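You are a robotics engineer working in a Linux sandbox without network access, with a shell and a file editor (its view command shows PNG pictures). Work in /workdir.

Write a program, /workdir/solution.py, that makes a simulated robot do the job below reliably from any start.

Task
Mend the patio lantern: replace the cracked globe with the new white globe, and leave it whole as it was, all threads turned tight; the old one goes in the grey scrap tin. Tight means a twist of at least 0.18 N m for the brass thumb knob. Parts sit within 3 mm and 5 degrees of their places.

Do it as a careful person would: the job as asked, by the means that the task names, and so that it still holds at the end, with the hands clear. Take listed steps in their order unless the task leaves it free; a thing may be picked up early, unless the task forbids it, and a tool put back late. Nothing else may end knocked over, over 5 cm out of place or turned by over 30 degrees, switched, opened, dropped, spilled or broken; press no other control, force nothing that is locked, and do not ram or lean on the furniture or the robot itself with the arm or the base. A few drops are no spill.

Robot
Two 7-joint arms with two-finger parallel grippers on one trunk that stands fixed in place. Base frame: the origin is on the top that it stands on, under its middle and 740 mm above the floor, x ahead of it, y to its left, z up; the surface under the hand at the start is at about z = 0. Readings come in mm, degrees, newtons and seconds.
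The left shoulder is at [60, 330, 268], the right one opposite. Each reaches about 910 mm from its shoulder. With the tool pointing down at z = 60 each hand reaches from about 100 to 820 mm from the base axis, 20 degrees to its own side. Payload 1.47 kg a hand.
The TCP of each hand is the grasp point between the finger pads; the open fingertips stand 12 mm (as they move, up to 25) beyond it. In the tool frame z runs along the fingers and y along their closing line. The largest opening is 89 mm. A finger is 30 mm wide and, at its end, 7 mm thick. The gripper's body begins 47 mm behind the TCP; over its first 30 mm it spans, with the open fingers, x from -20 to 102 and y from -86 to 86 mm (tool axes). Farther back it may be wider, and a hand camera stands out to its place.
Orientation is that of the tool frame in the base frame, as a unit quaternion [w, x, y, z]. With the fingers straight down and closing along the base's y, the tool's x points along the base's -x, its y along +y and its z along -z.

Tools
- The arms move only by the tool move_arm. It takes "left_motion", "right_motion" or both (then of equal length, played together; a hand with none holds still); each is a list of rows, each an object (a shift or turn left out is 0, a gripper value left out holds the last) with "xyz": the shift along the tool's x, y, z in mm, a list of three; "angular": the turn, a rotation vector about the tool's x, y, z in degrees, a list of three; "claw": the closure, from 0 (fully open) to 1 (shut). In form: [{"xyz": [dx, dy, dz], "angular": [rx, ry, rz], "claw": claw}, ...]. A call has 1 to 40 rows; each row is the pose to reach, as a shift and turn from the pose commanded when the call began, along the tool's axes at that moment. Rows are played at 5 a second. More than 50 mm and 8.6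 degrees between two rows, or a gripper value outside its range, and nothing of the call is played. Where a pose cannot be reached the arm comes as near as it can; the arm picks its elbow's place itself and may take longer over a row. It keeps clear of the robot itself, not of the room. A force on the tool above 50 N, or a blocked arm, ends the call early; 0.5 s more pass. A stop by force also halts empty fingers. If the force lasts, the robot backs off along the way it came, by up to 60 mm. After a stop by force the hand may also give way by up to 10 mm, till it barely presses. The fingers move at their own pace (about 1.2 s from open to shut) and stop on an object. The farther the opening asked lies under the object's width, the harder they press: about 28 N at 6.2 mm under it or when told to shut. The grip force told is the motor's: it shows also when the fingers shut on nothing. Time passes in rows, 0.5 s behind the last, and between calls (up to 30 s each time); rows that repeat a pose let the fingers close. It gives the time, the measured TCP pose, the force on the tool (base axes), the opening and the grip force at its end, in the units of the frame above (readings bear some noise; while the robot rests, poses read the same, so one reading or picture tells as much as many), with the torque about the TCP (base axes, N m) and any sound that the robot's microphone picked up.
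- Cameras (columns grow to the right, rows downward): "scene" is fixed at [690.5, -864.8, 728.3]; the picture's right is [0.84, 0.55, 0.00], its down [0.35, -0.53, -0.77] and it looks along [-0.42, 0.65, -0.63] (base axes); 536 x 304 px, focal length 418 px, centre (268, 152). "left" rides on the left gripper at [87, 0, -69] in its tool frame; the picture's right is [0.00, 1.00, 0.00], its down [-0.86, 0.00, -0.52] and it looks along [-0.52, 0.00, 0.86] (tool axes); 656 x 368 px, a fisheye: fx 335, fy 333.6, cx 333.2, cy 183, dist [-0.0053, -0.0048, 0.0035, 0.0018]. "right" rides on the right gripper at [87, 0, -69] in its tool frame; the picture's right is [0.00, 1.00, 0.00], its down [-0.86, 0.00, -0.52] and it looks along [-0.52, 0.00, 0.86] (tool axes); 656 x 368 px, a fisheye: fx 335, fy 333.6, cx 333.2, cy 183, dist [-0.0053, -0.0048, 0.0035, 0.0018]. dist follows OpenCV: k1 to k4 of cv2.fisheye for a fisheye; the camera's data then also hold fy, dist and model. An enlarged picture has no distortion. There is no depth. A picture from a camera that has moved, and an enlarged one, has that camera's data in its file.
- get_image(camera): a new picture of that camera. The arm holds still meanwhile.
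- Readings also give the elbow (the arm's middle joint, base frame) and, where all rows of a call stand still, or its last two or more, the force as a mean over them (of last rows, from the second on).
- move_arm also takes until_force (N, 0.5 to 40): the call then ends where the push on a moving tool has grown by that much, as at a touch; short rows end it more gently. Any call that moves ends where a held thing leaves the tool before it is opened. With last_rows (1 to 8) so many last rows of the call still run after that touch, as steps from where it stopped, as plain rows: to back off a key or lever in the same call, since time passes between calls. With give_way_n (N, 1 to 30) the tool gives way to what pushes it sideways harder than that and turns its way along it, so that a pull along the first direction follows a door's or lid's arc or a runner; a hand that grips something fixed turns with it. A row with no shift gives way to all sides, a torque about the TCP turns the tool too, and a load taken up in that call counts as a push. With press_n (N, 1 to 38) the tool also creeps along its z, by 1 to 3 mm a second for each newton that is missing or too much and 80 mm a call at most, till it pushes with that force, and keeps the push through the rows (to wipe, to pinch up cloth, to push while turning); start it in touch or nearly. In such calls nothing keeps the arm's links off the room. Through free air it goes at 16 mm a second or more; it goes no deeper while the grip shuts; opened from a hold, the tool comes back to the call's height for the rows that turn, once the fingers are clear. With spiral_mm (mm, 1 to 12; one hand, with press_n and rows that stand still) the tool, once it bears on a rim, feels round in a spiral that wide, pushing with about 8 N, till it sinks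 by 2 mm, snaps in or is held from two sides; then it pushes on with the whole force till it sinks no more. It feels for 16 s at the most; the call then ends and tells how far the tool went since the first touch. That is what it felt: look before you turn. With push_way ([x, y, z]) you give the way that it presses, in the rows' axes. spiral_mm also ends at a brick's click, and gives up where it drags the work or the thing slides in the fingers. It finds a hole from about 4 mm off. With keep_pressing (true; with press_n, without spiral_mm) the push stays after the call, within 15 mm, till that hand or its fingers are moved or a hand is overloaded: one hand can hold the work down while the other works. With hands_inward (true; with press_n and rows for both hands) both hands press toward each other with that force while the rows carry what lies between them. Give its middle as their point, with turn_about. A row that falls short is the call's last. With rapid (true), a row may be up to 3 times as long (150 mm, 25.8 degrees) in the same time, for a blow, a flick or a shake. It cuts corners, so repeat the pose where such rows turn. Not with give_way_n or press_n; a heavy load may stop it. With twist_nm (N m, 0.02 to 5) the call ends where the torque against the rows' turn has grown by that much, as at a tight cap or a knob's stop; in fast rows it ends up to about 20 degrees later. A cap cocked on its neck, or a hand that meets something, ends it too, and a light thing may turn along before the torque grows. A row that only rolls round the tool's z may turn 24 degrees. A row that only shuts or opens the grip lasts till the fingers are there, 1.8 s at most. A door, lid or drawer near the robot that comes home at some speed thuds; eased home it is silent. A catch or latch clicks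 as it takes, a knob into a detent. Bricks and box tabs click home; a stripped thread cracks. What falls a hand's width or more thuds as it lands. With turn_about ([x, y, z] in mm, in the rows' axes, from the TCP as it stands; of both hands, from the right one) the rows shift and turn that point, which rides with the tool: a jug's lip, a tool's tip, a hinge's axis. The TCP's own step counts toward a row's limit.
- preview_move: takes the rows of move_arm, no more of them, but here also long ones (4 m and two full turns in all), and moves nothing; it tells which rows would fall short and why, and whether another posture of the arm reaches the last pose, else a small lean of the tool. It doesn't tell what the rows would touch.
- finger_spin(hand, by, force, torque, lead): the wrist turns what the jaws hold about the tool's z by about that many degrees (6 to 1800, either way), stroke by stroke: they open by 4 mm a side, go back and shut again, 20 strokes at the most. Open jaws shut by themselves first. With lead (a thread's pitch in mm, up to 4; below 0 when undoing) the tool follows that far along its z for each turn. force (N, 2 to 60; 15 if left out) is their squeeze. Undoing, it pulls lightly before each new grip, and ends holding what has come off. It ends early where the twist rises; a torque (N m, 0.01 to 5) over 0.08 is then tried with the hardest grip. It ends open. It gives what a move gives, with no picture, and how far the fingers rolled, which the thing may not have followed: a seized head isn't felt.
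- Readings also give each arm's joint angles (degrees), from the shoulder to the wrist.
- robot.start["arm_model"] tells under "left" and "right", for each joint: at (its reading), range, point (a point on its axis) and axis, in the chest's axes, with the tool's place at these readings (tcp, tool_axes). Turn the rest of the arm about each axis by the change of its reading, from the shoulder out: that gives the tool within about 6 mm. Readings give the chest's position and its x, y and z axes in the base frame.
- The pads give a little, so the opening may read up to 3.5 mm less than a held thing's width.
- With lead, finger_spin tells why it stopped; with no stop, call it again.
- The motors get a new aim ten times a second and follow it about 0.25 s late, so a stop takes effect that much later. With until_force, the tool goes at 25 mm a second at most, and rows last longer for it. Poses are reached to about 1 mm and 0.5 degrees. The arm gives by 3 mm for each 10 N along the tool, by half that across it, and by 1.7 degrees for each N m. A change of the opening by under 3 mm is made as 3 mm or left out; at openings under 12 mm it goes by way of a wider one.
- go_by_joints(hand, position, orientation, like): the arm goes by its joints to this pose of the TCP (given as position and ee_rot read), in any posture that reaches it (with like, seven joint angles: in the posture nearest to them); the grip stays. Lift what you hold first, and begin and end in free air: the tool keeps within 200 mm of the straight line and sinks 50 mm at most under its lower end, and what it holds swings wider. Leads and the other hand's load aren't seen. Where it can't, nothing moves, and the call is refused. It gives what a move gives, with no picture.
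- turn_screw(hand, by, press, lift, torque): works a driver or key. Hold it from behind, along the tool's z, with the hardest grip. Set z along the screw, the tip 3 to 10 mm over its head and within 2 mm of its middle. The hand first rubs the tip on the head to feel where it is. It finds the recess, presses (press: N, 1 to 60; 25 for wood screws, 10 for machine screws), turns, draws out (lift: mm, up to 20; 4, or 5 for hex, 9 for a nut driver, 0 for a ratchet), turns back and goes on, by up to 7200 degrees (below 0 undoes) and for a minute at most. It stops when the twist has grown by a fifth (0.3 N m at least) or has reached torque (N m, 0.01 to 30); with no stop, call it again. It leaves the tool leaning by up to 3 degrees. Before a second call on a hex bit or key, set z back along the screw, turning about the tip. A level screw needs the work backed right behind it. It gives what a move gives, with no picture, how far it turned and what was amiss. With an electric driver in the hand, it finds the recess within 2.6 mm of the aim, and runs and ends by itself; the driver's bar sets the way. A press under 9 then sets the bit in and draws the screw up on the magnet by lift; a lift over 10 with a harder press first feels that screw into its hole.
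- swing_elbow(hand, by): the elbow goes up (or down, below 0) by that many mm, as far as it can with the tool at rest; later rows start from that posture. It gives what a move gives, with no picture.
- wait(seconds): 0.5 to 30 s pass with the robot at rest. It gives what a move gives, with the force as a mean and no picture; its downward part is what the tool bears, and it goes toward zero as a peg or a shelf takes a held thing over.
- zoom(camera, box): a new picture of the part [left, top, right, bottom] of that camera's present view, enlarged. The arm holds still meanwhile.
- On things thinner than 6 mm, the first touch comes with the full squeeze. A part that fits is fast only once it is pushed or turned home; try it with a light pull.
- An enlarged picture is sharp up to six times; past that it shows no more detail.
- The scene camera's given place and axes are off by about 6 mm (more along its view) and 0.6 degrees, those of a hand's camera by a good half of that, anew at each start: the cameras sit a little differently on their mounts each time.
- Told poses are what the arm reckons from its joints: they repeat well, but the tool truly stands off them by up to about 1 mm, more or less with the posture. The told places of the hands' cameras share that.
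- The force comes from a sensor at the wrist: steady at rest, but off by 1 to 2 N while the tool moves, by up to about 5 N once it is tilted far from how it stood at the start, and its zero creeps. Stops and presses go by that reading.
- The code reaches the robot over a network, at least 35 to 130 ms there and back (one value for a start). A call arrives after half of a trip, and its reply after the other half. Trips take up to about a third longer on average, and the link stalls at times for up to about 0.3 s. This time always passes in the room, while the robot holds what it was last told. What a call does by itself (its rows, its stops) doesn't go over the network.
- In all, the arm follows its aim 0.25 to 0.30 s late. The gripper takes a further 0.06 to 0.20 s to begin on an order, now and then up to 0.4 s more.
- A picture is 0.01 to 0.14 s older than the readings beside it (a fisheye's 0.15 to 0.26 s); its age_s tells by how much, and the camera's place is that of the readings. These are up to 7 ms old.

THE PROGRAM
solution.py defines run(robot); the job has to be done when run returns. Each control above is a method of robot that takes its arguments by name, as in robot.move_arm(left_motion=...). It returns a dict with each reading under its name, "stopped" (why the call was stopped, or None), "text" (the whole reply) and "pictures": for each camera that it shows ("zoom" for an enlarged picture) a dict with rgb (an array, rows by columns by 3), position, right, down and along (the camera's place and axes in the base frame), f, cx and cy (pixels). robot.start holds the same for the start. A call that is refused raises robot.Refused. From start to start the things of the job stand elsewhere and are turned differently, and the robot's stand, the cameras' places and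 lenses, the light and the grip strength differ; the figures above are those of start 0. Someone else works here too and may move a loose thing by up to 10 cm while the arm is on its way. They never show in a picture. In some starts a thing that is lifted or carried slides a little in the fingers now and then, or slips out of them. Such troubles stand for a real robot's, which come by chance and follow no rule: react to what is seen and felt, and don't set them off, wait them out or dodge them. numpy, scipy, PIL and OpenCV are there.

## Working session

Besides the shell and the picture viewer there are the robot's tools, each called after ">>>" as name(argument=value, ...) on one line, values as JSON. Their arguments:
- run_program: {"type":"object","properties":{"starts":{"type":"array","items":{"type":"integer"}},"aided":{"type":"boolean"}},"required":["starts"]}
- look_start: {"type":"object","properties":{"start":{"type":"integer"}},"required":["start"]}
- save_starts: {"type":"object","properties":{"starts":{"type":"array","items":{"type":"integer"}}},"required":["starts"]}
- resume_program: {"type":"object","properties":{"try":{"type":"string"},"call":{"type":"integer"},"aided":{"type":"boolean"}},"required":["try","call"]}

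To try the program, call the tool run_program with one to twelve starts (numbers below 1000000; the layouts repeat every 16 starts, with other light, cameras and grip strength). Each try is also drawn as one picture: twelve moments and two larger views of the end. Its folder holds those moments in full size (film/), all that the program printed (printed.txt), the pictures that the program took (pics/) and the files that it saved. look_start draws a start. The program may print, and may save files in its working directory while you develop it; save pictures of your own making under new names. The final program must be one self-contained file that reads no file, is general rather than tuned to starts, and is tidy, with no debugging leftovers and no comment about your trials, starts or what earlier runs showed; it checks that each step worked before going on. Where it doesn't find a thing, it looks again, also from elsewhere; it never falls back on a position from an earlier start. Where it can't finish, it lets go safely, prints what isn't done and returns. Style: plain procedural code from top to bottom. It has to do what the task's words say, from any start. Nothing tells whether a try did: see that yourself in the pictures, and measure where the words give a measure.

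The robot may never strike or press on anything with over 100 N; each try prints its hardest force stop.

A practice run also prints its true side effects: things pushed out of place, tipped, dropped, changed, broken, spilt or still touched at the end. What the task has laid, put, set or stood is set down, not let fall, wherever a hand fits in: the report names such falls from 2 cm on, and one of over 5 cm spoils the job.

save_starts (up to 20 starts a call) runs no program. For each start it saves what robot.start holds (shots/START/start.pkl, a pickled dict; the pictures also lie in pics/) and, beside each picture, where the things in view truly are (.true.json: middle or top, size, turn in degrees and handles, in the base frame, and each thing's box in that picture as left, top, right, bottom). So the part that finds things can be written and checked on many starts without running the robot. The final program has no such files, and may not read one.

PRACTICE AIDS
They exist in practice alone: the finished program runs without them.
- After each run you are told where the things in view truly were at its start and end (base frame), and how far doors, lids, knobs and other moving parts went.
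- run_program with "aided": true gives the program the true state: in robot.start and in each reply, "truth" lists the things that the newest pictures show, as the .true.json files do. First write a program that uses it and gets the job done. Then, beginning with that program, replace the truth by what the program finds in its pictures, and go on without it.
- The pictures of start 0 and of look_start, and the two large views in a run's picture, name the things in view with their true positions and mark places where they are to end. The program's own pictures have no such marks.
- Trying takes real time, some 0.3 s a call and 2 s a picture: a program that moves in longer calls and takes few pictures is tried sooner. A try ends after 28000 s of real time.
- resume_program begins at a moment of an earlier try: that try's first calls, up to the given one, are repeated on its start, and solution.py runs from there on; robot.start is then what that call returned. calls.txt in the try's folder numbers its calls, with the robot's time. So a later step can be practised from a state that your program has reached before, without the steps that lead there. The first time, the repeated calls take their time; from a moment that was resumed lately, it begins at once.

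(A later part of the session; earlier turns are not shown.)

```bash
cd /workdir && cat src/i_survey.py src/j_handle.py
```

```text
# ---------------------------------------------------------------- the survey

# Poses (x, y toward the arm's side, z, yaw toward that side, tilt) from which a hand surveys; it rests in the last.
LOOKOUTS = [(350, 200, 500, -10, 0), (600, 200, 500, -10, 31), (330, 340, 680, 0, 35)]
MORE_LOOKOUTS = [(480, 260, 620, 35, 15), (330, 160, 560, -60, 0), LOOKOUTS[-1]]


def lookout_pose(arm, x, y, z, yaw, tilt):
    return np.array([x, y * arm.side, z], float), tool_down(yaw * arm.side, tilt)


def place_things(job, views):
    """Find the things in wide views and note them in job. Gives the names of those that are missing."""
    maps = carve(views)
    allowed = np.any([cells_within(arm.points[1], 950) for arm in job.arms], axis=0)
    allowed &= (GRID[..., 0] > -50) & (abs(GRID[..., 1]) < 700) & ~cells_within(np.zeros(3), 60)
    for arm in job.arms:
        allowed &= ~cells_within(arm.points[1], 80)
    found = {}
    for name, radius in (("leaflet", 90), ("lantern", 65), ("tin", 70), ("new globe", 0)):
        found[name] = match(maps, name, allowed)
        if found[name]:
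            allowed &= ~cells_within(found[name][0], radius)
    missing = [name for name in ("lantern", "tin", "new globe") if not found[name]]
    if missing:
        return missing

    job.parts = {name: (shape, found["lantern"][0] + UP * z, UP) for name, (shape, z) in PARTS.items()}
    job.parts["new globe"] = "globe", found["new globe"][0], UP
    job.tin = "tin", found["tin"][0], level(found["tin"][1])
    job.leaflet = found["leaflet"] and found["leaflet"][:2]

    # The table spans at least what stands on it, and the room at least the robot and the wood in view.
    standing = [arm.points[1] + [0, s * 50, 0] for arm in job.arms for s in (-1, 1)]
    standing += [found[name][0] + 50 * level(angle) for name in found if found[name] for angle in range(0, 360, 45)]
    bare = (maps["free"][0] > 0.5).astype(np.uint8)
    job.table = (beyond(ConvexHull(np.array(standing)[:, :2]), GRID) < -45) & (cv2.blur(bare.astype(float), (15, 15)) > 0.95)
    wood = GRID[cv2.erode(bare, np.ones((3, 3))) > 0]
    job.room = ConvexHull(np.vstack([wood, [(x, y) for x in (-200, 300) for y in (-480, 480)]]))
    return []


def survey(job):
    unfold(job)
    views = []
    for lookouts in (LOOKOUTS, MORE_LOOKOUTS):
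        for arm in job.arms:
            if lookouts is LOOKOUTS:
                go_by_joints(job, arm, *lookout_pose(arm, *lookouts[0]))
            for lookout in lookouts:
                move(job, arm, *lookout_pose(arm, *lookout), rest=1)
                views.append(look(job, arm))
        missing = place_things(job, views)
        if not missing:
            return
    raise Failure("could not find the " + " and the ".join(missing))


def choose_worker(job):
    """The arm that is better placed for the work at the lantern."""
    def cost(arm):
        low, high, least = free_swing(job, arm)
        distance = np.linalg.norm((job.parts["base"][1] - arm.points[1])[:2])
        return least + (270 - (high - low)) / 60 + abs(distance - 400) / 200
    return min(job.arms, key=cost)

# ---------------------------------------------------------------- locating parts from close by

SEEN = 0.62    # the least score of an outline that is really there


def sound_rows(job, arm, poses, opening):
    """How many of the poses the arm can follow before its own choice of posture gets it into trouble."""
    joints = [reading(job, arm, "joint angles")[None]]
    for tcp, rot in poses:
        joints.append(follow(arm, joints[-1], tcp[None], rot[None], 4)[0])
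    joints = np.vstack(joints[1:])
    drift, natural = drift_of(arm, joints)
    cost, least = (posture_cost(job, arm, j, opening, [arm.holds], load_balls(arm)) for j in (joints, natural))
    return int(np.append((drift > 140) | (drift > 25) & (cost > least + 1), True).argmax())


def travel(job, arm, tcp, rot, opening=None):
    """Go to a pose through free air, and keep the elbow up."""
    width = opening or float(reading(job, arm, "opening"))
    poses = route(job, arm, tcp, rot, width) + [(tcp, rot)]
    while poses:
        count = sound_rows(job, arm, poses, width)
        if count < min(3, len(poses)):
            straighten(job, arm)
            count = max(sound_rows(job, arm, poses, width), 3)
        play(job, arm, poses[:count], opening)
        check_held(job, arm)
        if np.linalg.norm(reading(job, arm, "position") - poses[:count][-1][0]) > 15:
            raise Mishap("the arm was stopped on its way")
        poses = poses[count:]
    if drift_of(arm, reading(job, arm, "joint angles")[None])[0][0] > 70:
        straighten(job, arm)
        check_held(job, arm)


def rest(job, arm):
    pose = lookout_pose(arm, *LOOKOUTS[-1])
    if np.linalg.norm(arm.aim - pose[0]) > 30:
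        travel(job, arm, *pose)


def take_turn(job, arm):
    """Make room for an arm."""
    if job.active is not arm:
        rest(job, job.active)
    job.active = arm


def held_body(job, arm):
    shape, foot, axis = arm.grip
    tcp, rot = pose_of(job, arm)
    return shape, tcp + rot @ foot, rot @ axis


def check_held(job, arm):
    if arm.holds and reading(job, arm, "opening") < arm.width - 5:
        name, job.parts[arm.holds], arm.holds = arm.holds, held_body(job, arm), None
        raise Mishap("the %s slipped out" % name, name)


def group_of(job, name):
    """The parts that stand together with this one, from the bottom up."""
    together = parts_on_lantern(job)
    return together if name in together else [name]


def bystanders(job, names):
    """The bodies of all other parts that are not in a hand."""
    return [body for name, body in job.parts.items() if name not in [*names, *(arm.holds for arm in job.arms)]]


def top_of(job, name):
    """The height of all that stands with a part."""
    return max(foot[2] + max(axis[2], 0) * bulk(shape)[1] + np.hypot(*axis[:2]) * bulk(shape)[0]
               for shape, foot, axis in (job.parts[other] for other in group_of(job, name)))


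def height_over(job, name, rot, opening):
    """The height of the TCP at which the fingertips clear all that stands with a part."""
    return top_of(job, name) + 12 + tip_drop(rot, opening)


def measure(job, view, names, radius, cover=()):
    """Find parts that stand together within a radius of their noted place and note where they are. Tells whether they show."""
    bodies = [job.parts[name] for name in names]
    others = [*cover, *bystanders(job, names)]
    shift, score = search([view], bodies, radius, 1.5, others)
    if score < SEEN:
        return False
    bodies, _, _ = fit_bodies([view], shifted(bodies, shift), [(2.0, 0.1, 0.05)] * len(bodies), others)
    for name, (shape, foot, axis) in zip(names, bodies):
        job.parts[name] = shape, np.append(foot[:2], job.parts[name][1][2]), job.parts[name][2]
    return True


def measure_grip(job, arm, view, others=()):
    """Note how the held part sits in the fingers."""
    check_held(job, arm)
    body = held_body(job, arm)
    (best,), (share,), _ = fit_bodies([view], [body], [(1.0, 0.2, 0.3)], others)
    (slid,), (slid_share,), _ = fit_bodies([view], [body], [(4.0, 4.0, 4.0)], others, reaches=WIDE_REACHES)
    shape, foot, axis = slid if slid_share > share + 0.1 else best
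    arm.grip = shape, (foot - view.tcp) @ view.rot, axis @ view.rot
    return max(share, slid_share)


def grip_pose(name, foot, rot):
    _, height, depth, _ = GRIPS[PARTS[name][0]]
    return foot + UP * height - depth * rot[:, 2]


def locate(job, arm, name, radius):
    """Take a close look at a part and all that stands with it."""
    names = group_of(job, name)
    if not measure(job, look_closely(job, arm, [job.parts[other] for other in names], radius), names, radius):
        raise Mishap("the %s is not where it was" % names[0], names[0])


def hover_over(job, arm, name, rot, opening):
    """Bring the open hand over a part, its fingertips above all that stands there, and locate the part."""
    for _ in range(3):
        foot = job.parts[name][1]
        travel(job, arm, np.append(grip_pose(name, foot, rot)[:2], height_over(job, name, rot, opening)), rot, opening)
        locate(job, arm, name, 16)
        if np.linalg.norm(job.parts[name][1] - foot) < 8:
            return


def calibrate(job):
    """Fit the true mounting of the worker's camera to views of the whole lantern from three sides."""
    arm = job.worker
    low, high, _ = free_swing(job, arm)
    wrists = np.linspace(max(low, -110), min(high, 110), 3)
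    hover_over(job, arm, "knob", tool_down(azimuth_of(arm, job.parts["base"][1]) + wrists[0]), 89.0)
    names, foot = parts_on_lantern(job), job.parts["base"][1]
    views = []
    for wrist in wrists:
        roll(job, arm, wrist_of(arm) - wrist)
        settle(job, arm, foot + UP * 192, tool_down(azimuth_of(arm, foot) + wrist), tries=1)
        views.append(look_closely(job, arm, [job.parts[name] for name in names], 14))
    bodies = [(PARTS[name][0], foot + UP * PARTS[name][1], UP) for name in names]
    hood = bodies[names.index("hood")]
    (found,), _, coarse = fit_bodies(views, [hood], [(5, 0.1, 0.05)], [b for b in bodies if b is not hood], (3, 0.3), (9, 6, 5, 3, 2))
    bodies = shifted(bodies, (found[1] - hood[1]) * [1, 1, 0])
    bodies, share, fine = fit_bodies(views, bodies, [(5, 0.1, 0.05)] * len(bodies), (), (3, 0.3), (2, 1.5, 1, 0.6, 0.5, 0.5))
    if share[names.index("hood")] < 0.5:
        raise Mishap("the lantern's outline does not fit its pictures")
    arm.mount = arm.mount + coarse + fine
    for name, (shape, found, _) in zip(names, bodies):
        job.parts[name] = shape, np.append(found[:2], PARTS[name][1]), UP


# ---------------------------------------------------------------- picking up and putting down


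def grasp(job, arm, name, width=None):
    """Shut the fingers on a part and note how it sits."""
    set_fingers(job, arm, 0)
    shape, foot, axis = job.parts[name]
    arm.width = width or GRIPS[shape][0]
    if abs(reading(job, arm, "opening") - arm.width) > 4:
        raise Mishap("the fingers missed the " + name, name)
    tcp, rot = pose_of(job, arm)
    arm.holds, arm.grip = name, (shape, (foot - tcp) @ rot * [1, 0, 1], unit(axis @ rot * [1, 0, 1]))


def release(job, arm):
    """Let go of what the hand holds and rise clear of it."""
    name, opening = arm.holds, min(arm.width + 24, 89)
    job.parts[name], arm.holds = held_body(job, arm), None
    set_fingers(job, arm, opening)
    move(job, arm, np.append(arm.aim[:2], height_over(job, name, arm.aim_rot, opening)), rest=1)


def lift(job, arm):
    """Raise the held part clear of the table or the post; one that sticks is let back."""
    name, start, height = arm.holds, arm.aim, held_body(job, arm)[1][2]
    clear = move(job, arm, start + UP * (POST_TOP + 10 - height if height > 30 else 25), mm=5, until_force=6)
    check_held(job, arm)
    if not clear:
        lower(job, arm, height)
        release(job, arm)
        raise Mishap("the %s did not come free" % name, name)


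def pick(job, arm, name, rot):
    opening = min(GRIPS[PARTS[name][0]][0] + 26, 89)
    hover_over(job, arm, name, rot, opening)
    tcp = grip_pose(name, job.parts[name][1], rot)
    if not move(job, arm, tcp + UP * 12, rot, mm=5, until_force=5):
        raise Mishap("the fingers met something over the " + name, name)
    settle(job, arm, tcp, rot, tries=2)
    grasp(job, arm, name)
    lift(job, arm)


def carrying_pose(arm, foot, rot):
    """The pose, near rot, that has the held part upright with its foot there."""
    _, grip_foot, grip_axis = arm.grip
    rot = turn(np.degrees(np.cross(rot @ grip_axis, UP))) @ rot
    return foot - rot @ grip_foot, rot


def lower(job, arm, height):
    """Lower the held part till it touches, at most a little under a height. Gives the height of its foot."""
    down = arm.aim + UP * (height - held_body(job, arm)[1][2])
    if arm.aim[2] - down[2] < 12 or move(job, arm, down + UP * 6, mm=3, until_force=3):
        move(job, arm, down - UP * 4, mm=1.2, until_force=3)
    check_held(job, arm)
    return held_body(job, arm)[1][2]


def placing_pose(arm, spot, rot):
    """The pose, near rot, in which the held part or a fingertip just touches down at a spot; upright if it nearly is."""
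    shape, grip_foot, grip_axis = arm.grip
    if lean_of(rot @ grip_axis) < 30:
        rot = carrying_pose(arm, spot, rot)[1]
    tcp = resting_body(shape, spot, rot @ grip_axis)[1] - rot @ grip_foot
    return np.append(tcp[:2], max(tcp[2], spot[2] + tip_drop(rot, arm.width))), rot


def set_down(job, arm, spot, rot):
    """Set the held part down on the table or in the tin. Tells whether it stands upright."""
    name = arm.holds
    tcp, rot = placing_pose(arm, spot, rot)
    if np.linalg.norm(tcp + UP * 35 - arm.aim) > 25:
        travel(job, arm, tcp + UP * 35, rot)
    measure_grip(job, arm, look_closely(job, arm, [held_body(job, arm)], 10))
    tcp, rot = placing_pose(arm, spot, rot)
    settle(job, arm, tcp + UP * 25, rot, tries=1)
    height = (tcp + rot @ arm.grip[1])[2]
    if lower(job, arm, height) > height + 6:
        raise Mishap("the %s met something on its way down" % name)
    release(job, arm)
    shape, foot, axis = job.parts[name]
    if lean_of(axis) < 30:
        job.parts[name] = shape, np.append(foot[:2], spot[2]), UP
        locate(job, arm, name, 8)
    return lean_of(axis) < 30


def resting_tilt(shape, slant):
    """The tool's tilt that stands a part held at this slant or else lays it down. The hood is let topple onto its foot."""
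    stands = abs(slant - np.mean(SWING)) < 55
    return np.where(stands, slant, slant - np.sign(slant) * (70 if shape == "hood" else 90)), stands


def put_down(job, arm):
    """Set the held part on the handiest free spot, with room to take it up again. Tells whether it stands upright."""
    tilt, stands = resting_tilt(arm.grip[0], slant_of(arm))
    tilts = [tilt] if stands or arm.holds == "hood" else [tilt, SWING[int(slant_of(arm) < 0)]]
    spots = np.array(free_spots(job, arm.holds, arm.aim, job.parts["base"][1]))
    yaws = azimuth_of(arm, spots)[:, None] + WRISTS
    rots = tool_down(yaws, np.array(tilts)[:, None, None, None])
    ahead, _, height = placing_pose(arm, np.zeros(3), tool_down(0.0, tilt))[0]
    tcps = spots[:, None] + level(yaws) * ahead + UP * (height + np.array([0, 50])[:, None, None, None])
    cost = pose_cost(job, arm, np.broadcast_to(tcps, (len(tilts), *tcps.shape)), rots, min(arm.width + 30, 89), [arm.holds]).sum((0, 1))
    cost += (WRISTS / 150) ** 2 + abs(WRISTS - wrist_of(arm)) / 150 + np.linalg.norm((spots - arm.aim)[:, None, :2], axis=-1) / 120
    spot, wrist = np.unravel_index(cost.argmin(), cost.shape)
    return set_down(job, arm, spots[spot], rots[0, 0, spot, wrist])


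def line_up(job, arm, rot, height, radius):
    """Look at the held part and the lantern together, and bring the part over its seat at that height."""
    names = group_of(job, "base")
    view = look_closely(job, arm, [held_body(job, arm), *(job.parts[name] for name in names)], 6)
    measure_grip(job, arm, view, [job.parts[name] for name in names])
    if not measure(job, view, names, radius, [held_body(job, arm)]):
        raise Mishap("the lantern is not where it was", "base")
    if arm.holds == "knob" and np.linalg.norm(arm.grip[1] - [0, 0, sum(GRIPS["knob"][1:3])]) > 2:
        raise Mishap("the knob has slid in the fingers", "knob")
    seat = job.parts["new globe" if arm.holds == "guard" else "base"][1]
    settle(job, arm, *carrying_pose(arm, np.append(seat[:2], height), rot))


def stack(job, arm, rot):
    """Lower the held part onto its seat on the lantern, without letting go."""
    name, (shape, seat) = arm.holds, PARTS[arm.holds]
    seat = POST_TOP - 0.4 if name == "knob" else seat
    travel(job, arm, *carrying_pose(arm, job.parts["base"][1] + UP * (POST_TOP + 12), rot))
    line_up(job, arm, rot, ENTRY[shape], 16)
    for attempt in range(5):
        if attempt or ENTRY[shape] < POST_TOP:
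            line_up(job, arm, rot, ENTRY[shape], 6)
        if attempt > 1:
            settle(job, arm, arm.aim + 1.3 * level(120.0 * attempt))
        if lower(job, arm, seat) < seat + 2.5:
            return
        move(job, arm, arm.aim + UP * (ENTRY[shape] + 4 - held_body(job, arm)[1][2]), mm=6)
    raise Mishap("the %s does not go onto its seat" % name, name)
```

```bash
cd /workdir && cat src/k_knob.py src/l_recover.py src/m_right.py src/z_run.py
```

```text
# ---------------------------------------------------------------- the thread
# The hand bears down while it turns the knob, so that friction keeps the lantern from turning along.
# job.risen is how many mm the knob stands over its seat, or None while it is off the post.

TIGHT = 0.18


def twist(job, arm):
    """The torque that resists screwing in."""
    return float(reading(job, arm, "wrist_torque")[2] - arm.zero_twist)


def bear(job, arm, force):
    """Press down with a force and yield to any push from the side."""
    for _ in range(6):
        excess = felt(job, arm) - UP * force
        if abs(excess[2]) < 1.5 + 0.1 * force and np.linalg.norm(excess[:2]) < 1.5 + 0.1 * force:
            return
        move(job, arm, arm.aim + GIVE * np.clip(excess, -12, 12), rest=1)


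def screw(job, arm, degrees, step, torque=None):
    """Turn the held knob, inward if positive. Tells whether the torque ended the turn."""
    before = wrist_of(arm)
    roll(job, arm, degrees, step, **({"twist_nm": torque} if torque else {}))
    job.risen = float(np.clip(job.risen - PITCH * (before - wrist_of(arm)) / 360, 0.0, THREAD))
    return "torque" in (job.now["stopped"] or "")


def take_knob(job, arm, wrist, deeper=0.0):
    """Take a new, well centred hold of the knob on the post, with the hand at that wrist angle."""
    if arm.holds:
        arm.holds = None
        set_fingers(job, arm, 50)
    foot = np.append(job.parts["base"][1][:2], PARTS["knob"][1] + job.risen)
    job.parts["knob"] = "knob", foot, UP
    over = grip_pose("knob", foot, tool_down(0.0)) + UP * 14
    if np.linalg.norm((over - arm.aim)[:2]) > 8 or abs(tilt_of(arm.aim_rot)) > 4:
        hover_over(job, arm, "knob", tool_down(azimuth_of(arm, foot) + wrist), 50.0)
    else:
        move(job, arm, over, tool_down(yaw_of(arm.aim_rot)), opening=50)
        roll(job, arm, wrist_of(arm) - wrist)
        locate(job, arm, "knob", 8)
    rot = tool_down(azimuth_of(arm, foot) + wrist)
    settle(job, arm, grip_pose("knob", job.parts["knob"][1], rot) - UP * deeper, rot)
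    grasp(job, arm, "knob")


def is_attached(job, arm):
    """Pull lightly at the held knob. One that is free is left a little above the post."""
    eased = arm.aim + GIVE * felt(job, arm)
    move(job, arm, eased + UP * 2.2, mm=2, rest=2)
    if felt(job, arm)[2] > -2.5 and move(job, arm, eased + UP * 9, mm=1.5, until_force=3) and felt(job, arm)[2] > -2.5:
        job.risen = None
        return False
    move(job, arm, eased, mm=3)
    return True


def wrench(job, arm, wrist, degrees):
    """Turn the knob with the fingertips pressed on the hood, which leaves the grip all its friction for turning."""
    take_knob(job, arm, wrist, deeper=1.5)
    bear(job, arm, 30)
    for _ in range(round(abs(degrees) / 24)):
        screw(job, arm, np.sign(degrees) * 24, 2.0)
        bear(job, arm, 30)
    bear(job, arm, 0)


def unscrew(job, arm):
    """Undo the knob and end with it in the hand."""
    low, high, _ = free_swing(job, arm)
    stuck = job.risen < 0.5
    for _ in range(int(4000 / (high - low))):
        if stuck:
            wrench(job, arm, low, -48)
        take_knob(job, arm, low)
        bear(job, arm, 6)
        stuck = screw(job, arm, low - high, 15.0, 0.14) and job.risen < 1.5
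        if not is_attached(job, arm):
            return
    raise Failure("the knob does not come off")


def tighten(job, arm, wrist, torque):
    """Turn the knob with the fingertips clear of the hood. Tells whether it resisted with that torque."""
    take_knob(job, arm, wrist, deeper=-1.5)
    bear(job, arm, 12)
    tight = screw(job, arm, 36, 1.5, float(np.clip(torque - twist(job, arm), 0.1, 0.35)))
    bear(job, arm, 0)
    return tight


def screw_on(job, arm):
    """Run the knob down the post and tighten it."""
    low, high, _ = free_swing(job, arm)
    torques = [TIGHT + 0.05, TIGHT + 0.04, TIGHT + 0.02, TIGHT + 0.01]
    for _ in range(int(4000 / (high - low))):
        if not arm.holds or wrist_of(arm) < high - 20:
            take_knob(job, arm, high)
        bear(job, arm, 9)
        snug = screw(job, arm, wrist_of(arm) - low, 12.0, 0.1)
        if not is_attached(job, arm):
            raise Mishap("the knob did not catch the thread")
        if snug and job.risen < 2:
            tight = tighten(job, arm, high, torques.pop(0))
            wrench(job, arm, high, 24)
            if tight:
                return release(job, arm)
            if not torques:
                break
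    raise Failure("the knob does not get tight")

# ---------------------------------------------------------------- finding again what was moved or has fallen


def resting_bodies(shape, place, leans):
    return [resting_body(shape, place, leaning(way, lean)[:, 2]) for lean in leans
            for way in np.linspace(0, 360, int(23.5 * np.sin(np.radians(lean))) + 1, endpoint=False)]


def look_over(job, arm, place, height, wrist=0.0):
    """Bring the camera to see a place from a height, as nearly at that wrist angle as is handy."""
    tilts = np.array([tilt_of(arm.aim_rot)] if arm.holds else np.arange(-40.0, 61.0, 10.0))[:, None]
    rots = tool_down(azimuth_of(arm, place) + WRISTS, tilts)
    tcps = place - rots[..., 2] * (height - place[2]) / -rots[..., 2:, 2]
    cost = pose_cost(job, arm, tcps, rots, 89.0, [arm.holds], load_balls(arm)) + (tilts / 40) ** 2 + ((WRISTS - wrist) / 45) ** 2
    best = np.unravel_index(cost.argmin(), cost.shape)
    travel(job, arm, tcps[best], rots[best], None if arm.holds else 89.0)


def look_round(job, arm, place, height, bodies=None):
    """Views of a place from three sides: wide ones, or enlarged ones of some bodies."""
    views = []
    for wrist in (-80, 0, 80) if wrist_of(arm) < 0 else (80, 0, -80):
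        look_over(job, arm, place, height, wrist)
        views.append(look_closely(job, arm, bodies, 25) if bodies else look(job, arm))
    return views


def find_tin(job, views, radius, least, cover=()):
    _, foot, way = job.tin
    tins = [("tin", foot, level(heading(way) + angle)) for angle in (range(-90, 90, 6) if radius > 30 else (-4, 0, 4))]
    (shift, score), tin = max(((search(views, [tin], radius, 3.0, cover), tin) for tin in tins), key=lambda found: found[0][1])
    if score > least:
        job.tin = shifted([tin], shift)[0]
    return score > least


def find_lantern(job, arm, views, radius):
    names = parts_on_lantern(job)
    before = [job.parts[name] for name in names]
    shift, _ = search(views, before, radius, 3.0)
    job.parts.update(zip(names, shifted(before, shift)))
    look_over(job, arm, job.parts["base"][1] + UP * 100, 260 if arm.holds else 195)
    cover = [held_body(job, arm)] if arm.holds else []
    if measure(job, look_closely(job, arm, [job.parts[name] for name in names], 16), names, 16, cover):
        return True
    job.parts.update(zip(names, before))
    return False


def best_guesses(views, bodies, radius, step, others, allowed=None):
    """The bodies, each shifted to where it matches the views best, with their scores; the best comes first."""
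    found = [(search(views, [body], radius, step, others, allowed), body) for body in bodies]
    return sorted(((score, shifted([body], shift)[0]) for (shift, score), body in found), key=lambda guess: -guess[0])


def fit_loose_part(views, shape, spot, others):
    """How a part rests or leans near a spot, and the share of its outline that shows there."""
    fits = []
    for lean in (*RESTS[shape], *PROPS[shape]):
        _, body = best_guesses(views, resting_bodies(shape, spot, [lean]), 16, 2.0, others)[0]
        place = np.append(middle_of(body)[:2], spot[2])
        ways = heading(body[2]) + (np.arange(-9, 10, 3) if lean % 180 else np.zeros(1))
        _, body = best_guesses(views, [resting_body(shape, place, leaning(way, lean)[:, 2]) for way in ways], 5, 1.0, others)[0]
        if lean in RESTS[shape]:
            (resting,), (share,), _ = fit_bodies(views, [body], [(3.0, 0.2, 5.0 if lean % 180 else 0.05)], others)
            fits.append((share + 0.08, resting))
        (propped,), (share,), _ = fit_bodies(views, [body], [(5.0, 5.0, 10.0)], others, reaches=WIDE_REACHES)
        fits.append((share, propped))
    return max(fits, key=lambda fit: fit[0])


def find_part(job, arm, name, views, radius):
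    """Search the table for a loose part in any resting pose, and confirm it from close by."""
    (shape, _, last_axis), place = job.parts[name], middle_of(job.parts[name]) * [1, 1, 0]
    others = bystanders(job, [name])

    def vacant(shifts):
        gap = thing_gap(job, place + shifts + UP * 10, [name, "tin"])
        return (gap > min(bulk(shape)[0], bulk(shape)[1] / 2) - 5) & (beyond(job.room, place + shifts) < 0)

    tried = []
    for _, body in best_guesses(views, resting_bodies(shape, place, RESTS[shape]), radius, 3.0, others, vacant):
        spot = middle_of(body) * [1, 1, 0]
        if len(tried) == 3 or any(np.linalg.norm(spot - other) < 25 for other in tried):
            continue
        tried.append(spot)
        job.parts[name] = body
        share, job.parts[name] = fit_loose_part(look_round(job, arm, spot + UP * 20, 195, [body]), shape, spot + UP * floor_at(job, spot), others)
        if share > 0.5:
            # A globe's ends look alike: its top is where it was last, or the way that it has toppled.
            if shape == "globe" and job.parts[name][2] @ (40 * last_axis + spot - place + 40 * UP) < 0:
                job.parts[name] = reversed_body(job.parts[name])
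            return True
    job.parts[name] = shape, place, UP
    return False


def in_tin(job, point):
    _, foot, way = job.tin
    return (abs((point - foot) @ np.column_stack([way, np.cross(UP, way)])) < TIN[:2]).all()


def floor_at(job, point):
    return TIN_FLOOR if in_tin(job, point) else 0.0


def is_seated(job, name):
    return name in parts_on_lantern(job) and abs(job.parts[name][1][2] - PARTS[name][1]) < 0.1


def find_on_lantern(job, arm, name):
    """Look for a part on its seat, or caught higher up on the post, and note it there. Tells whether it shows."""
    shape, seat = PARTS[name]
    below = [other for other in parts_on_lantern(job) if other != name]
    base = job.parts["base"][1]
    view = look_closely(job, arm, [(shape, base + UP * max(seat, POST_TOP - 30), UP), *(job.parts[other] for other in below)], 8)
    others = bystanders(job, [name])
    for heights, radius in (([seat], 3), (np.arange(seat, POST_TOP + 3, 3.0), 10)):
        bodies = [(shape, base + UP * z, UP) for z in heights]
        (shift, score), body = max(((search([view], [b], radius, 1.0, others), b) for b in bodies), key=lambda found: found[0][1])
        if score > SEEN:
            ((_, foot, axis),), _, _ = fit_bodies([view], shifted([body], shift), [(1.0, 2.0, 2.0)], others)
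            seated = abs(foot[2] - seat) < 2.5 and axis[2] > np.cos(np.radians(4))
            job.parts[name] = shape, np.append(foot[:2], seat if seated else max(foot[2], seat + 2.5)), UP
            if name == "knob":
                job.risen = job.parts[name][1][2] - seat
            if not measure(job, view, [*below, name], 4):
                raise Mishap("the lantern is not where it was", "base")
            return True
    return False


def find_again(job, arm, name):
    """Find the tin, the lantern or a part, from farther up if need be."""
    if name not in ("tin", "base") and np.linalg.norm((job.parts[name][1] - job.parts["base"][1])[:2]) < 30:
        look_over(job, arm, job.parts["base"][1] + UP * 100, 195)
        if find_on_lantern(job, arm, name):
            return
    if name == "knob":
        job.risen = None
    for height, radius in ((260, 130), (380, 300)):
        views = look_round(job, arm, (job.tin if name == "tin" else job.parts[name])[1] * [1, 1, 0], height)
        if name == "tin" and find_tin(job, views, radius, 0.55) or name == "base" and find_lantern(job, arm, views, radius):
            return
        if name not in ("tin", "base") and find_part(job, arm, name, views, radius):
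            return
    raise Failure("could not find the %s again" % name)

# ---------------------------------------------------------------- setting things right


def is_handy(job, name):
    """Whether a part needs no help: it is on the lantern, scrapped, or stands where the usual grip gets at it."""
    _, foot, axis = job.parts[name]
    if name in parts_on_lantern(job) or name == "old globe" and in_tin(job, middle_of(job.parts[name])):
        return True
    return lean_of(axis) < 3 and best_grip(job, job.arms if name.endswith("globe") else [job.worker], name, foot)[0] < 9


def loose_grip(job, arm, name):
    """The best hold of a part as it lies, near its upper end: cost, arm, TCP, rotation and width."""
    shape, foot, axis = job.parts[name]
    inverted = lean_of(axis) > 125
    width, height, depth = BRIM_GRIP if inverted and shape == "hood" else GRIPS[shape][:3]
    pinch, opening = foot + axis * (bulk(shape)[1] - height if inverted else height), min(width + 20, 89)
    slants = [145.0 * inverted] if shape == "hood" else [145.0, -125.0] if inverted else np.arange(-95.0, 96.0, 5.0)
    yaws, slants = (angles.ravel() for angles in np.meshgrid(np.arange(0.0, 360.0, 15.0), slants))
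    rots = leaning(heading(axis), lean_of(axis)) @ tool_down(yaws, slants)
    tcps = pinch - depth * rots[..., 2]
    raised = np.maximum(floor_at(job, foot) + 2 + np.maximum(tip_drop(rots, width), tip_drop(rots, opening)) - tcps[:, 2], 0)
    tcps += UP * raised[:, None]

    tilts, stands = resting_tilt(shape, slants)
    wrists = wrap(yaw_of(rots) - azimuth_of(arm, pinch))
    cost = pose_cost(job, arm, tcps + UP * np.array([0, 50])[:, None, None], rots, opening, [name, "tin"] if in_tin(job, foot) else [name]).sum(0)
    cost += (raised / 5) ** 4 + (rots[:, 2, 1] / 0.25) ** 2 + (wrists / 150) ** 2 + (tilt_of(rots) / 50) ** 2 + (tilts / 50) ** 2
    cost += 7.5 * ~stands + 4 * (arm is not job.worker)
    cost[(abs(tilt_of(rots) - 10) > 55) | (abs(wrists) > 136) | stands & (abs(tilts - np.mean(SWING)) > 46)] = np.inf
    k = cost.argmin()
    return cost[k], arm, tcps[k], rots[k], width


def take_loose(job, name):
    """Pick up a part that has fallen or is hemmed in."""
    cost, arm, tcp, rot, width = min((loose_grip(job, arm, name) for arm in job.arms), key=lambda grip: grip[0])
    if cost > 3 * BLOCKED:
        raise Failure("there is no way to take the %s as it lies" % name)
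    take_turn(job, arm)
    opening, away = min(width + 20, 89), unit(UP - rot[:, 1] * rot[2, 1])
    entry = tcp + level(yaw_of(rot)) * (38 if width == BRIM_GRIP[0] else 0)    # the brim fits the fingers only from the side
    travel(job, arm, entry + away * (height_over(job, name, rot, opening) - tcp[2]) / away[2], rot, opening)
    if not (move(job, arm, entry + away * 4, mm=4, until_force=4) and move(job, arm, tcp + away * 2, mm=2, until_force=4)):
        raise Mishap("the fingers met something beside the " + name, name)
    settle(job, arm, tcp, rot, tries=2)
    grasp(job, arm, name, width)
    move(job, arm, arm.aim + away * 35, mm=5, until_force=8)
    check_held(job, arm)


def recover(job, name):
    """Find a thing again. A part that has fallen or sits badly in the hand is stood up, a quarter turn at a time."""
    for _ in range(6):
        if job.active.holds != name:
            if not job.active.holds:
                take_turn(job, job.worker)
            find_again(job, job.active, name)
            if name in ("tin", "base") or is_handy(job, name):
                return
            take_loose(job, name)
        if put_down(job, job.active):
            return
    raise Failure("could not stand the %s up again" % name)


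def back_off(job, arm):
    """Rise clear of whatever the hand is at. It opens first, unless it has a loose part."""
    if arm.holds == "knob" and job.risen is not None:
        arm.holds = None
    if not arm.holds:
        set_fingers(job, arm, 89)
    lowest = held_body(job, arm)[1][2] if arm.holds else arm.aim[2] - 15
    clear = 170 if np.linalg.norm((arm.aim - job.parts["base"][1])[:2]) < 110 else 45 if arm.holds else 100
    move(job, arm, arm.aim + UP * max(clear - lowest, 0), mm=8, rest=1)
    if is_flipped(reading(job, arm, "joint angles")):
        move(job, arm, np.append(arm.aim[:2], max(arm.aim[2], 330)))
        go_by_joints(job, arm, *lookout_pose(arm, *LOOKOUTS[0]))


def attempt(job, step, *arguments):
    """Run a step; after a mishap clear up what is in doubt and run it again."""
    doubts = []
    for _ in range(10):
        try:
            while doubts:
                recover(job, doubts[0])
                doubts.pop(0)
            return step(job, *arguments)
        except Mishap as mishap:
            last, *names = mishap.args
            print("trying again:", last)
            doubts = list(dict.fromkeys(names + doubts))
            back_off(job, job.active)
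    raise Failure(last)

# ---------------------------------------------------------------- the job


def fetch(job, name, goal):
    """Pick up a part so that it can be stood at a goal, by way of a free spot if one hold does not serve both places.

    Gives the arm and its rotation at the goal. Only the worker acts at the lantern.
    """
    if job.active.holds:
        return job.active, best_grip(job, [job.active], name, goal)[2][0]
    foot = job.parts[name][1]
    givers, takers = ([job.worker] if place[2] > 30 else job.arms for place in (foot, goal))
    cost, arm, (first, second) = best_grip(job, [job.worker], name, foot, goal)
    if cost > FAIR and name.endswith("globe"):
        relays = [(best_grip(job, givers, name, foot, spot), best_grip(job, takers, name, spot, goal), spot)
                  for spot in free_spots(job, name, foot, goal)]
        give, take, spot = min(relays, key=lambda relay: relay[0][0] + relay[1][0])
        if give[0] + take[0] < cost - 2:
            take_turn(job, give[1])
            pick(job, give[1], name, give[2][0])
            set_down(job, give[1], spot, give[2][1])
            _, arm, (first, second) = take
    take_turn(job, arm)
    pick(job, arm, name, first)
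    return arm, second


def lay_aside(job, name):
    """Take a part off the lantern and stand it on a free spot."""
    arm, base = job.worker, job.parts["base"][1]
    if name == "knob" and job.risen is not None:
        unscrew(job, arm)
    elif name in parts_on_lantern(job):
        foot = job.parts[name][1]
        fetch(job, name, min(free_spots(job, name, base)[:10],
                             key=lambda spot: best_grip(job, [arm], name, foot, spot)[0] + np.linalg.norm(spot - base) / 100))
    if arm.holds:
        put_down(job, arm)


def discard_globe(job):
    """Stand the cracked globe in the tin."""
    if job.active.holds or not in_tin(job, middle_of(job.parts["old globe"])):
        arm, rot = fetch(job, "old globe", job.tin[1] + UP * TIN_FLOOR)
        travel(job, arm, *carrying_pose(arm, job.tin[1] + UP * 46, rot))
        if not find_tin(job, [look(job, arm)], 20, 0.7, [held_body(job, arm)]):
            raise Mishap("the tin is not where it was", "tin")
        set_down(job, arm, job.tin[1] + UP * TIN_FLOOR, rot)


def put_on(job, name):
    """Seat a part on the lantern."""
    if not is_seated(job, name):
        arm, rot = fetch(job, name, job.parts["base"][1] + UP * PARTS[name][1])
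        stack(job, arm, rot)
        release(job, arm)
        if not find_on_lantern(job, arm, name) or not is_seated(job, name):
            raise Mishap("the %s is not on its seat" % name, name)


def put_on_knob(job):
    arm = job.worker
    if job.risen is None:
        fetch(job, "knob", job.parts["base"][1] + UP * POST_TOP)
        stack(job, arm, tool_down(azimuth_of(arm, job.parts["base"][1]) + free_swing(job, arm)[1]))
        job.risen = THREAD
    screw_on(job, arm)
    if not find_on_lantern(job, arm, "knob") or not is_seated(job, "knob"):
        unscrew(job, arm)
        raise Mishap("the knob jammed before it was down", "knob")


def stop_safely(job):
    """Stand down whatever is in the hand and leave the lantern alone."""
    for step in (back_off, put_down, back_off, rest):
        try:
            if step is not put_down or job.active.holds:
                step(job, job.active)
        except (Mishap, Failure) as trouble:
            print("while letting go:", trouble.args[0])


def run(robot):
    job = SimpleNamespace(robot=robot, now=dict(robot.start), active=None, risen=0.0,
                          arms=[make_arm(hand, robot.start) for hand in ("left", "right")])
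    steps = [("locate the lantern", calibrate), ("unscrew the knob", lay_aside, "knob"),
             ("take off the hood", lay_aside, "hood"), ("take off the guard", lay_aside, "guard"),
             ("put the cracked globe in the tin", discard_globe), ("put on the new globe", put_on, "new globe"),
             ("put on the guard", put_on, "guard"), ("put on the hood", put_on, "hood"), ("tighten the knob", put_on_knob)]
    try:
        survey(job)
        job.active = job.worker = choose_worker(job)
        while steps:
            attempt(job, *steps[0][1:])
            steps.pop(0)
        print("done: the lantern is whole with its new globe, and the cracked one is in the tin")
    except (Mishap, Failure) as trouble:
        print("stopped: %s. Not done: %s" % (trouble.args[0], "; ".join(step[0] for step in steps)))
    if job.active:
        stop_safely(job)
```

```bash
cd /workdir && cat dev/build.sh dev/trace.py dev/wrap.py dev/x_fall.py dev/x_post.py dev/ed.py dev/fl.sh dev/sq.sh; ls runs | tail -30
```

```text
#!/bin/sh
# usage: build.sh [extra files appended]
cd /workdir
cat src/*.py "$@" > solution.py
python3 -c "import ast;ast.parse(open('solution.py').read())" && wc -l solution.py

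# ---- dev tracing
TN={'base':'lantern base','new globe':'new white globe','old globe':'cracked globe','guard':'wire guard','hood':'lantern hood','knob':'brass thumb knob'}
def f1(v): return '['+' '.join('%.1f'%x for x in np.atleast_1d(v))+']'
def terr(name, body):
    t=TRUTH.get(TN[name])
    if not t: return ''
    h={'base':148,'globe':70,'guard':75,'hood':21,'knob':19}[body[0]]
    return '%s err%s tilt %.1f/%s'%(name,f1(body[1]+body[2]*h/2-t['centre']),np.degrees(np.arccos(np.clip(body[2][2],-1,1))),t.get('tilt'))
def hs(job,arm): return 'p%s F%s T%.2f w%.0f op%.1f'%(f1(reading(job,arm,'position')),f1(felt(job,arm)),twist(job,arm),wrist_of(arm),reading(job,arm,'opening'))
def kn():
    k,b=TRUTH.get('brass thumb knob'),TRUTH.get('lantern base')
    return ' knob%s y%s base%s y%s'%(f1(k['centre']),k['yaw'],f1(b['centre'][:2]),b['yaw']) if k and b else ''
def traced(name,show):
    f=globals().get(name)
    if f is None: return
    def g(*a,**k):
        job=a[0]
        try: r=f(*a,**k)
        except Exception as e:
            if not getattr(e,'_t',0): print('#%d t%.0f %s RAISED %r'%(job.robot.k,job.now['t'],name,e)); e._t=1
            raise
        s=show(r,*a,**k)
        if s is not None: print('#%d t%.0f %s %s'%(job.robot.k,job.now['t'],name,s))
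        return r
    globals()[name]=g
_search=search; LAST={}
def search(*a,**k):
    r=_search(*a,**k); LAST['s']=r; return r
traced('measure',lambda r,job,view,names,*a,**k:'%s s%.2f %s '%(r,LAST['s'][1],f1(LAST['s'][0][:2]))+' '.join(terr(n,job.parts[n]).split(' tilt')[0] for n in dict.fromkeys([names[0],names[-1]])))
traced('measure_grip',lambda r,job,arm,*a,**k:'share %.2f grip%s '%(r,f1(arm.grip[1]))+terr(arm.holds,held_body(job,arm)))
traced('calibrate',lambda r,job:'%s %s %s '%(job.worker.hand,f1(job.worker.mount[:3]),f1(np.degrees(job.worker.mount[3:])))+terr('base',job.parts['base']))
traced('settle',lambda r,job,arm,tcp,*a,**k:f1(reading(job,arm,'position')-tcp) if np.linalg.norm((reading(job,arm,'position')-tcp)*[1,1,.5])>.5 and k.get('tries',3)>1 else None)
traced('grasp',lambda r,job,arm,name:name+' '+hs(job,arm))
traced('bear',lambda r,job,arm,f:'%s '%f+hs(job,arm) if f else None)
traced('screw',lambda r,job,arm,d,*a,**k:'%s/%.0f %s r%.1f '%(r,d,a[1:],job.risen)+hs(job,arm)+kn())
traced('is_attached',lambda r,job,arm:str(r)+' '+hs(job,arm))
traced('lower',lambda r,job,arm,h:'%s %.1f/%.1f '%(arm.holds,r,h)+hs(job,arm))
def _rc(r,job,arm,tcp,rot,op):
    c=pose_cost(job,arm,np.array([p[0] for p in r]),np.array([p[1] for p in r]),op,[arm.holds],load_balls(arm))
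    return 'to%s n%d cost %.1f at %d ends %.1f %.1f'%(f1(tcp),len(r),c.max(),c.argmax(),c[0],c[-1]) if c.max()>max(4,c[0]+1) else None
traced('route',_rc)
traced('go_by_joints',lambda r,job,arm,tcp,rot,j=None:None if j is None else 'off %s like %s drift %.0f'%(f1(arm.aim-tcp),f1(abs(reading(job,arm,'joint angles')-j).max()),drift_of(arm,reading(job,arm,'joint angles')[None])[0][0]))
for _n in ('survey','lay_aside','put_on','discard_globe','unscrew','screw_on','find_again'): traced(_n,lambda r,job,*a:' '.join(x for x in a if isinstance(x,str))+' DONE')
for _n in ('travel','lift','pick','stack','set_down','hover_over','take_knob'): traced(_n,lambda *a,**k:None)
traced('find_on_lantern',lambda r,job,arm,name:'%s %s z%.1f'%(name,r,job.parts[name][1][2]))
traced('tighten',lambda r,job,arm,w,t:'%s %.2f'%(r,t)+kn())
traced('find_tin',lambda r,job,*a:'%s s%.2f %s'%(r,LAST['s'][1],f1(job.tin[1])))
traced('fit_loose_part',lambda r,job,*a:None) if 0 else None
_flp=fit_loose_part
def fit_loose_part(*a):
    r=_flp(*a); LAST['f']=r[0]; return r
traced('loose_grip',lambda r,job,arm,name,*a:'%s %s cost %.1f %s tilt %.0f roll %.2f'%(name,arm.hand,r[0],f1(r[2]),tilt_of(r[3]),r[3][2,1]))
traced('take_loose',lambda *a:None)
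traced('put_down',lambda r,job,arm:'%s tilt %.0f w%.0f'%(r,tilt_of(arm.aim_rot),wrist_of(arm)))
traced('find_part',lambda r,job,arm,name,*a:'%s sh%.2f %s %s'%(r,LAST.get('f',0),f1(job.parts[name][2]),terr(name,job.parts[name])))

# ---- dev harness
import sys, pickle, traceback
np.set_printoptions(precision=1, suppress=True, linewidth=200)
TRUTH = {}
class Wrap:
    def __init__(s, robot):
        s.r = robot; s.Refused = robot.Refused; s.start = robot.start; s.n = 0; s.k = 0; s.last = {}; s.log = []; s.see(robot.start)
    def see(s, r):
        t = r.get('truth')
        if t:
            for x in (t['things'] if isinstance(t, dict) else t): TRUTH[x['name']] = x
        s.last.update({a: b for a, b in r.items() if a not in ('pictures', 'truth')})
    def __getattr__(s, n):
        f = getattr(s.r, n)
        def g(**k):
            r = f(**k); s.k += 1
            s.see(r)
            if n != 'preview_move':
                s.log.append(dict(call=n, args=k, r={a: b for a, b in r.items() if a != 'pictures'}))
                ex = [l[:170] for l in r['text'].split('\n') if not l.startswith(('left_', 'right_', 'chest', 't:', 'head', 'stops so far', 'picture')) and 'joints allow' not in l and 'as was asked' not in l and 'torque grew' not in l and n != 'swing_elbow']
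                if ex and n not in ('zoom', 'get_image'): print('   !!', s.k, r.get('t'), ex)
            for cam, p in (r.get('pictures') or {}).items():
                h = k.get('camera'); z = dict(p); z['truth'] = dict(TRUTH); z['hand'] = h; z['call'] = s.k
                z['rgb'] = cv2.imencode('.png', p['rgb'])[1]
                z['now'] = {a: b for a, b in s.last.items() if a != 'text'}
                pickle.dump(z, open('v%03d_%s.pkl' % (s.n, cam), 'wb')); s.n += 1
            return r
        return g
_run = run
def run(robot):
    sys.stdout = open('log.txt', 'w', buffering=1)
    w = Wrap(robot)
    pickle.dump({a: b for a, b in robot.start.items()}, open('start.pkl', 'wb'))
    try: _run(w)
    except Exception as e: print('CRASH', repr(e), [(f.name, f.lineno) for f in traceback.extract_tb(e.__traceback__) if f.name != 'g'][-4:])
    finally: pickle.dump(w.log, open('calls.pkl', 'wb')); sys.stdout.flush()

def run(robot):
    job = SimpleNamespace(robot=robot, now=dict(robot.start), active=None, risen=0.0, arms=[make_arm(hand, robot.start) for hand in ("left", "right")])
    rng = np.random.default_rng(int(abs(robot.start['left_position'][0]) * 10))
    survey(job); arm = job.active = job.worker = choose_worker(job)
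    for s in ((calibrate,), (lay_aside, 'knob'), (lay_aside, 'hood'), (lay_aside, 'guard')): attempt(job, *s)
    def flip(name): job.parts[name] = reversed_body(job.parts[name])
    def spoil(job, name, mode, done):
        if done: return
        done.append(1); take_turn(job, arm)
        if mode == 'invert':
            flip(name); take_loose(job, name); put_down(job, job.active); take_turn(job, arm); flip(name); find_again(job, arm, name); flip(name)
            for _ in range(2):
                take_loose(job, name)
                try:
                    if put_down(job, job.active): break
                except Mishap: break
        else:
            pick(job, arm, name, best_grip(job, [arm], name, job.parts[name][1])[2][0])
            tilt = {'knob': rng.uniform(55, 70), 'hood': 100}.get(name, rng.uniform(40, 60))
            spots = np.array(free_spots(job, name, arm.aim)); rots = tool_down(azimuth_of(arm, spots)[:, None] + WRISTS, tilt)
            c = pose_cost(job, arm, spots[:, None] + UP * mode + 0 * rots[..., 2], rots, 89, [name]) + (WRISTS / 150) ** 2; i, j = np.unravel_index(c.argmin(), c.shape)
            travel(job, arm, spots[i] + UP * mode, rots[i, j])
            if name == 'hood': lower(job, arm, 44)
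            job.parts[name] = held_body(job, arm); arm.holds = None; set_fingers(job, arm, 89)
        print('SPOILT', name, mode)
        raise Mishap('dropped on purpose', name)
    for name, mode in FALLS:
        try: attempt(job, spoil, name, mode, []); print('RESULT', name, mode, terr(name, job.parts[name]))
        except Failure as e: print('RESULT FAILED', name, mode, e); job.parts[name] = resting_body(PARTS[name][0], job.parts[name][1] * [1, 1, 0], UP)
    stop_safely(job)
FALLS = [('hood', 100), ('knob', 60), ('guard', 85), ('new globe', 70)]

EXTRA = False
_run0 = run
_ss = stop_safely
def stop_safely(job):
    arm = job.worker
    if job.risen is not None and is_seated(job, 'knob'):
        take_knob(job, arm, -60, deeper=-1.5); bear(job, arm, 12); out = []
        for k in range(16):
            roll(job, arm, -3, 1.5); out.append('%.2f/%d' % (-twist(job, arm), wrap(TRUTH['brass thumb knob']['yaw'] - TRUTH['lantern base']['yaw'])))
        print('LOOSEN extra', EXTRA, ' '.join(out)); bear(job, arm, 0); release(job, arm)
    _ss(job)
def run(robot):
    global EXTRA
    EXTRA = int(abs(robot.start['left_position'][0]) * 10) % 2 == 1
    _run0(robot)
def sub(f,a,b):
    f='/workdir/'+f; s=open(f).read(); assert a in s,(f,a); open(f,'w').write(s.replace(a,b))
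def cut(f,a,b,new):
    f='/workdir/'+f; s=open(f).read(); i=s.index(a); j=s.index(b,i) if b else len(s); open(f,'w').write(s[:i]+new+s[j:])
for d in "$@"; do echo "== $d"; sed -n '/lay_aside guard DONE/,$p' $d/log.txt | grep 'RAISED\|!!\|RESULT\|SPOILT\|stopped:\|CRASH\|find_part\|letting\|route\|loose_grip\|lower' | grep -v 'the push on\|row 1.\]$' | sed -E 's/the commanded pose is now the measured one//; s/ F\[.*//; s/ t[0-9]+ / /; s/\.[0-9]([] ])/\1/g; s/np.float64//g' | cut -c1-${W:-130}; done
sed -E 's/ aim \[[^]]*\]//; s/  */ /g; s/\.0([], ])/\1/g' "$@" | cut -c1-${W:-190}
015_start15
015_start2
016_start15
016_start2
017_start15
017_start2
018_start0
019_start0
019_start3
019_start7
020_start0
021_start1
021_start11
021_start12
021_start13
021_start14
021_start15
021_start2
021_start4
021_start5
021_start6
021_start8
021_start9
022_start0
022_start14
022_start5
023_start0
023_start13
023_start15
023_start5
```

```bash
cd /workdir && sed -i "s/traced('grasp',lambda r,job,arm,name:/traced('grasp',lambda r,job,arm,name,*a:/" dev/trace.py && dev/build.sh dev/trace.py dev/x_fall.py dev/wrap.py
```

```text
1860 solution.py
```

>>> run_program(starts=[0,5,13,14], aided=true)

```text
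start 0: the program ran to its end; ended at 718 s after 302 calls; force stops 0; side effects: none; picture: runs/024_start0/film.png
truly, at the start (base frame, mm): lantern base middle [411.0, -463.0, 74.0], turned -177.0 degrees; new white globe middle [497.0, -229.0, 35.0], turned -18.0 degrees; wire guard middle [411.0, -463.0, 82.0], turned -177.0 degrees; lantern hood middle [411.0, -463.0, 131.0], turned -177.0 degrees; brass thumb knob middle [411.0, -463.0, 151.0], turned -177.0 degrees; cracked globe middle [411.0, -463.0, 79.0], turned -177.0 degrees; lantern scrap top [226.0, 14.0, 4.0], turned -45.0 degrees; lantern leaflet middle [583.0, -19.0, 133.0], turned -31.0 degrees; grey scrap tin middle [226.0, 14.0, 15.0], turned -45.0 degrees
truly, at the end (base frame, mm): lantern base middle [407.0, -463.0, 74.0], turned -177.0 degrees; new white globe middle [174.0, 182.0, 35.0], turned -126.0 degrees; wire guard middle [230.0, 361.0, 29.0], turned -65.0 degrees; lantern hood middle [349.0, 114.0, 11.0], turned -175.0 degrees; brass thumb knob middle [481.0, -174.0, 10.0], turned 27.0 degrees; cracked globe middle [407.0, -463.0, 79.0], turned -177.0 degrees; lantern scrap top [226.0, 14.0, 4.0], turned -45.0 degrees

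start 5: the program ran to its end; ended at 786 s after 366 calls; force stops 0; side effects: none; picture: runs/024_start5/film.png
truly, at the start (base frame, mm): lantern base middle [314.0, -326.0, 74.0], turned 177.0 degrees; new white globe middle [375.0, -169.0, 35.0], turned -166.0 degrees; wire guard middle [314.0, -326.0, 82.0], turned 177.0 degrees; lantern hood middle [314.0, -326.0, 131.0], turned 177.0 degrees; brass thumb knob middle [314.0, -326.0, 151.0], turned 177.0 degrees; cracked globe middle [314.0, -326.0, 79.0], turned 177.0 degrees; lantern scrap top [370.0, 250.0, 4.0], turned -90.0 degrees; lantern leaflet middle [589.0, -54.0, 133.0], turned -96.0 degrees; grey scrap tin middle [370.0, 250.0, 15.0], turned -90.0 degrees
truly, at the end (base frame, mm): lantern base middle [313.0, -327.0, 74.0], turned 177.0 degrees; new white globe middle [416.0, 86.0, 35.0], turned 92.0 degrees; wire guard middle [248.0, 253.0, 38.0], turned 12.0 degrees; lantern hood middle [216.0, 144.0, 11.0], turned -24.0 degrees; brass thumb knob middle [367.0, 13.0, 10.0], turned 53.0 degrees; cracked globe middle [313.0, -327.0, 79.0], turned 177.0 degrees; lantern scrap top [370.0, 250.0, 4.0], turned -90.0 degrees

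start 13: the program ran to its end; ended at 1516 s after 613 calls; force stops 0; side effects: none; picture: runs/024_start13/film.png
truly, at the start (base frame, mm): lantern base middle [166.0, -141.0, 74.0], turned 141.0 degrees; new white globe middle [34.0, -210.0, 35.0], turned 62.0 degrees; wire guard middle [166.0, -141.0, 82.0], turned 141.0 degrees; lantern hood middle [166.0, -141.0, 131.0], turned 141.0 degrees; brass thumb knob middle [166.0, -141.0, 151.0], turned 141.0 degrees; cracked globe middle [166.0, -141.0, 79.0], turned 141.0 degrees; lantern scrap top [370.0, 150.0, 4.0], turned -90.0 degrees; lantern leaflet middle [665.0, 34.0, 133.0], turned -101.0 degrees; grey scrap tin middle [370.0, 150.0, 15.0], turned -90.0 degrees
truly, at the end (base frame, mm): lantern base middle [166.0, -142.0, 74.0], turned 141.0 degrees; new white globe middle [468.0, -27.0, 35.0], turned 73.0 degrees; wire guard middle [199.0, 132.0, 38.0], turned -151.0 degrees; lantern hood middle [46.0, 173.0, 11.0], turned -87.0 degrees; brass thumb knob middle [124.0, 294.0, 13.0], turned 59.0 degrees; cracked globe middle [166.0, -142.0, 79.0], turned 141.0 degrees; lantern scrap top [370.0, 150.0, 4.0], turned -90.0 degrees

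start 14: the program ran to its end; ended at 713 s after 384 calls; force stops 0; side effects: none; picture: runs/024_start14/film.png
truly, at the start (base frame, mm): lantern base middle [536.0, 217.0, 74.0], turned 82.0 degrees; new white globe middle [402.0, -103.0, 35.0], turned -41.0 degrees; wire guard middle [536.0, 217.0, 82.0], turned 82.0 degrees; lantern hood middle [536.0, 217.0, 131.0], turned 82.0 degrees; brass thumb knob middle [536.0, 217.0, 151.0], turned 82.0 degrees; cracked globe middle [536.0, 217.0, 79.0], turned 82.0 degrees; lantern scrap top [800.0, -20.0, 4.0], turned 180.0 degrees; lantern leaflet middle [680.0, -275.0, 133.0], turned -171.0 degrees
truly, at the end (base frame, mm): lantern base middle [534.0, 216.0, 74.0], turned 82.0 degrees; new white globe middle [537.0, -60.0, 35.0], turned -12.0 degrees; wire guard middle [345.0, 156.0, 38.0], turned -8.0 degrees; lantern hood middle [358.0, -50.0, 11.0], turned 145.0 degrees; brass thumb knob middle [442.0, 189.0, 10.0], turned -116.0 degrees; cracked globe middle [534.0, 216.0, 79.0], turned 82.0 degrees; lantern scrap top [800.0, -20.0, 4.0], turned 180.0 degrees
```

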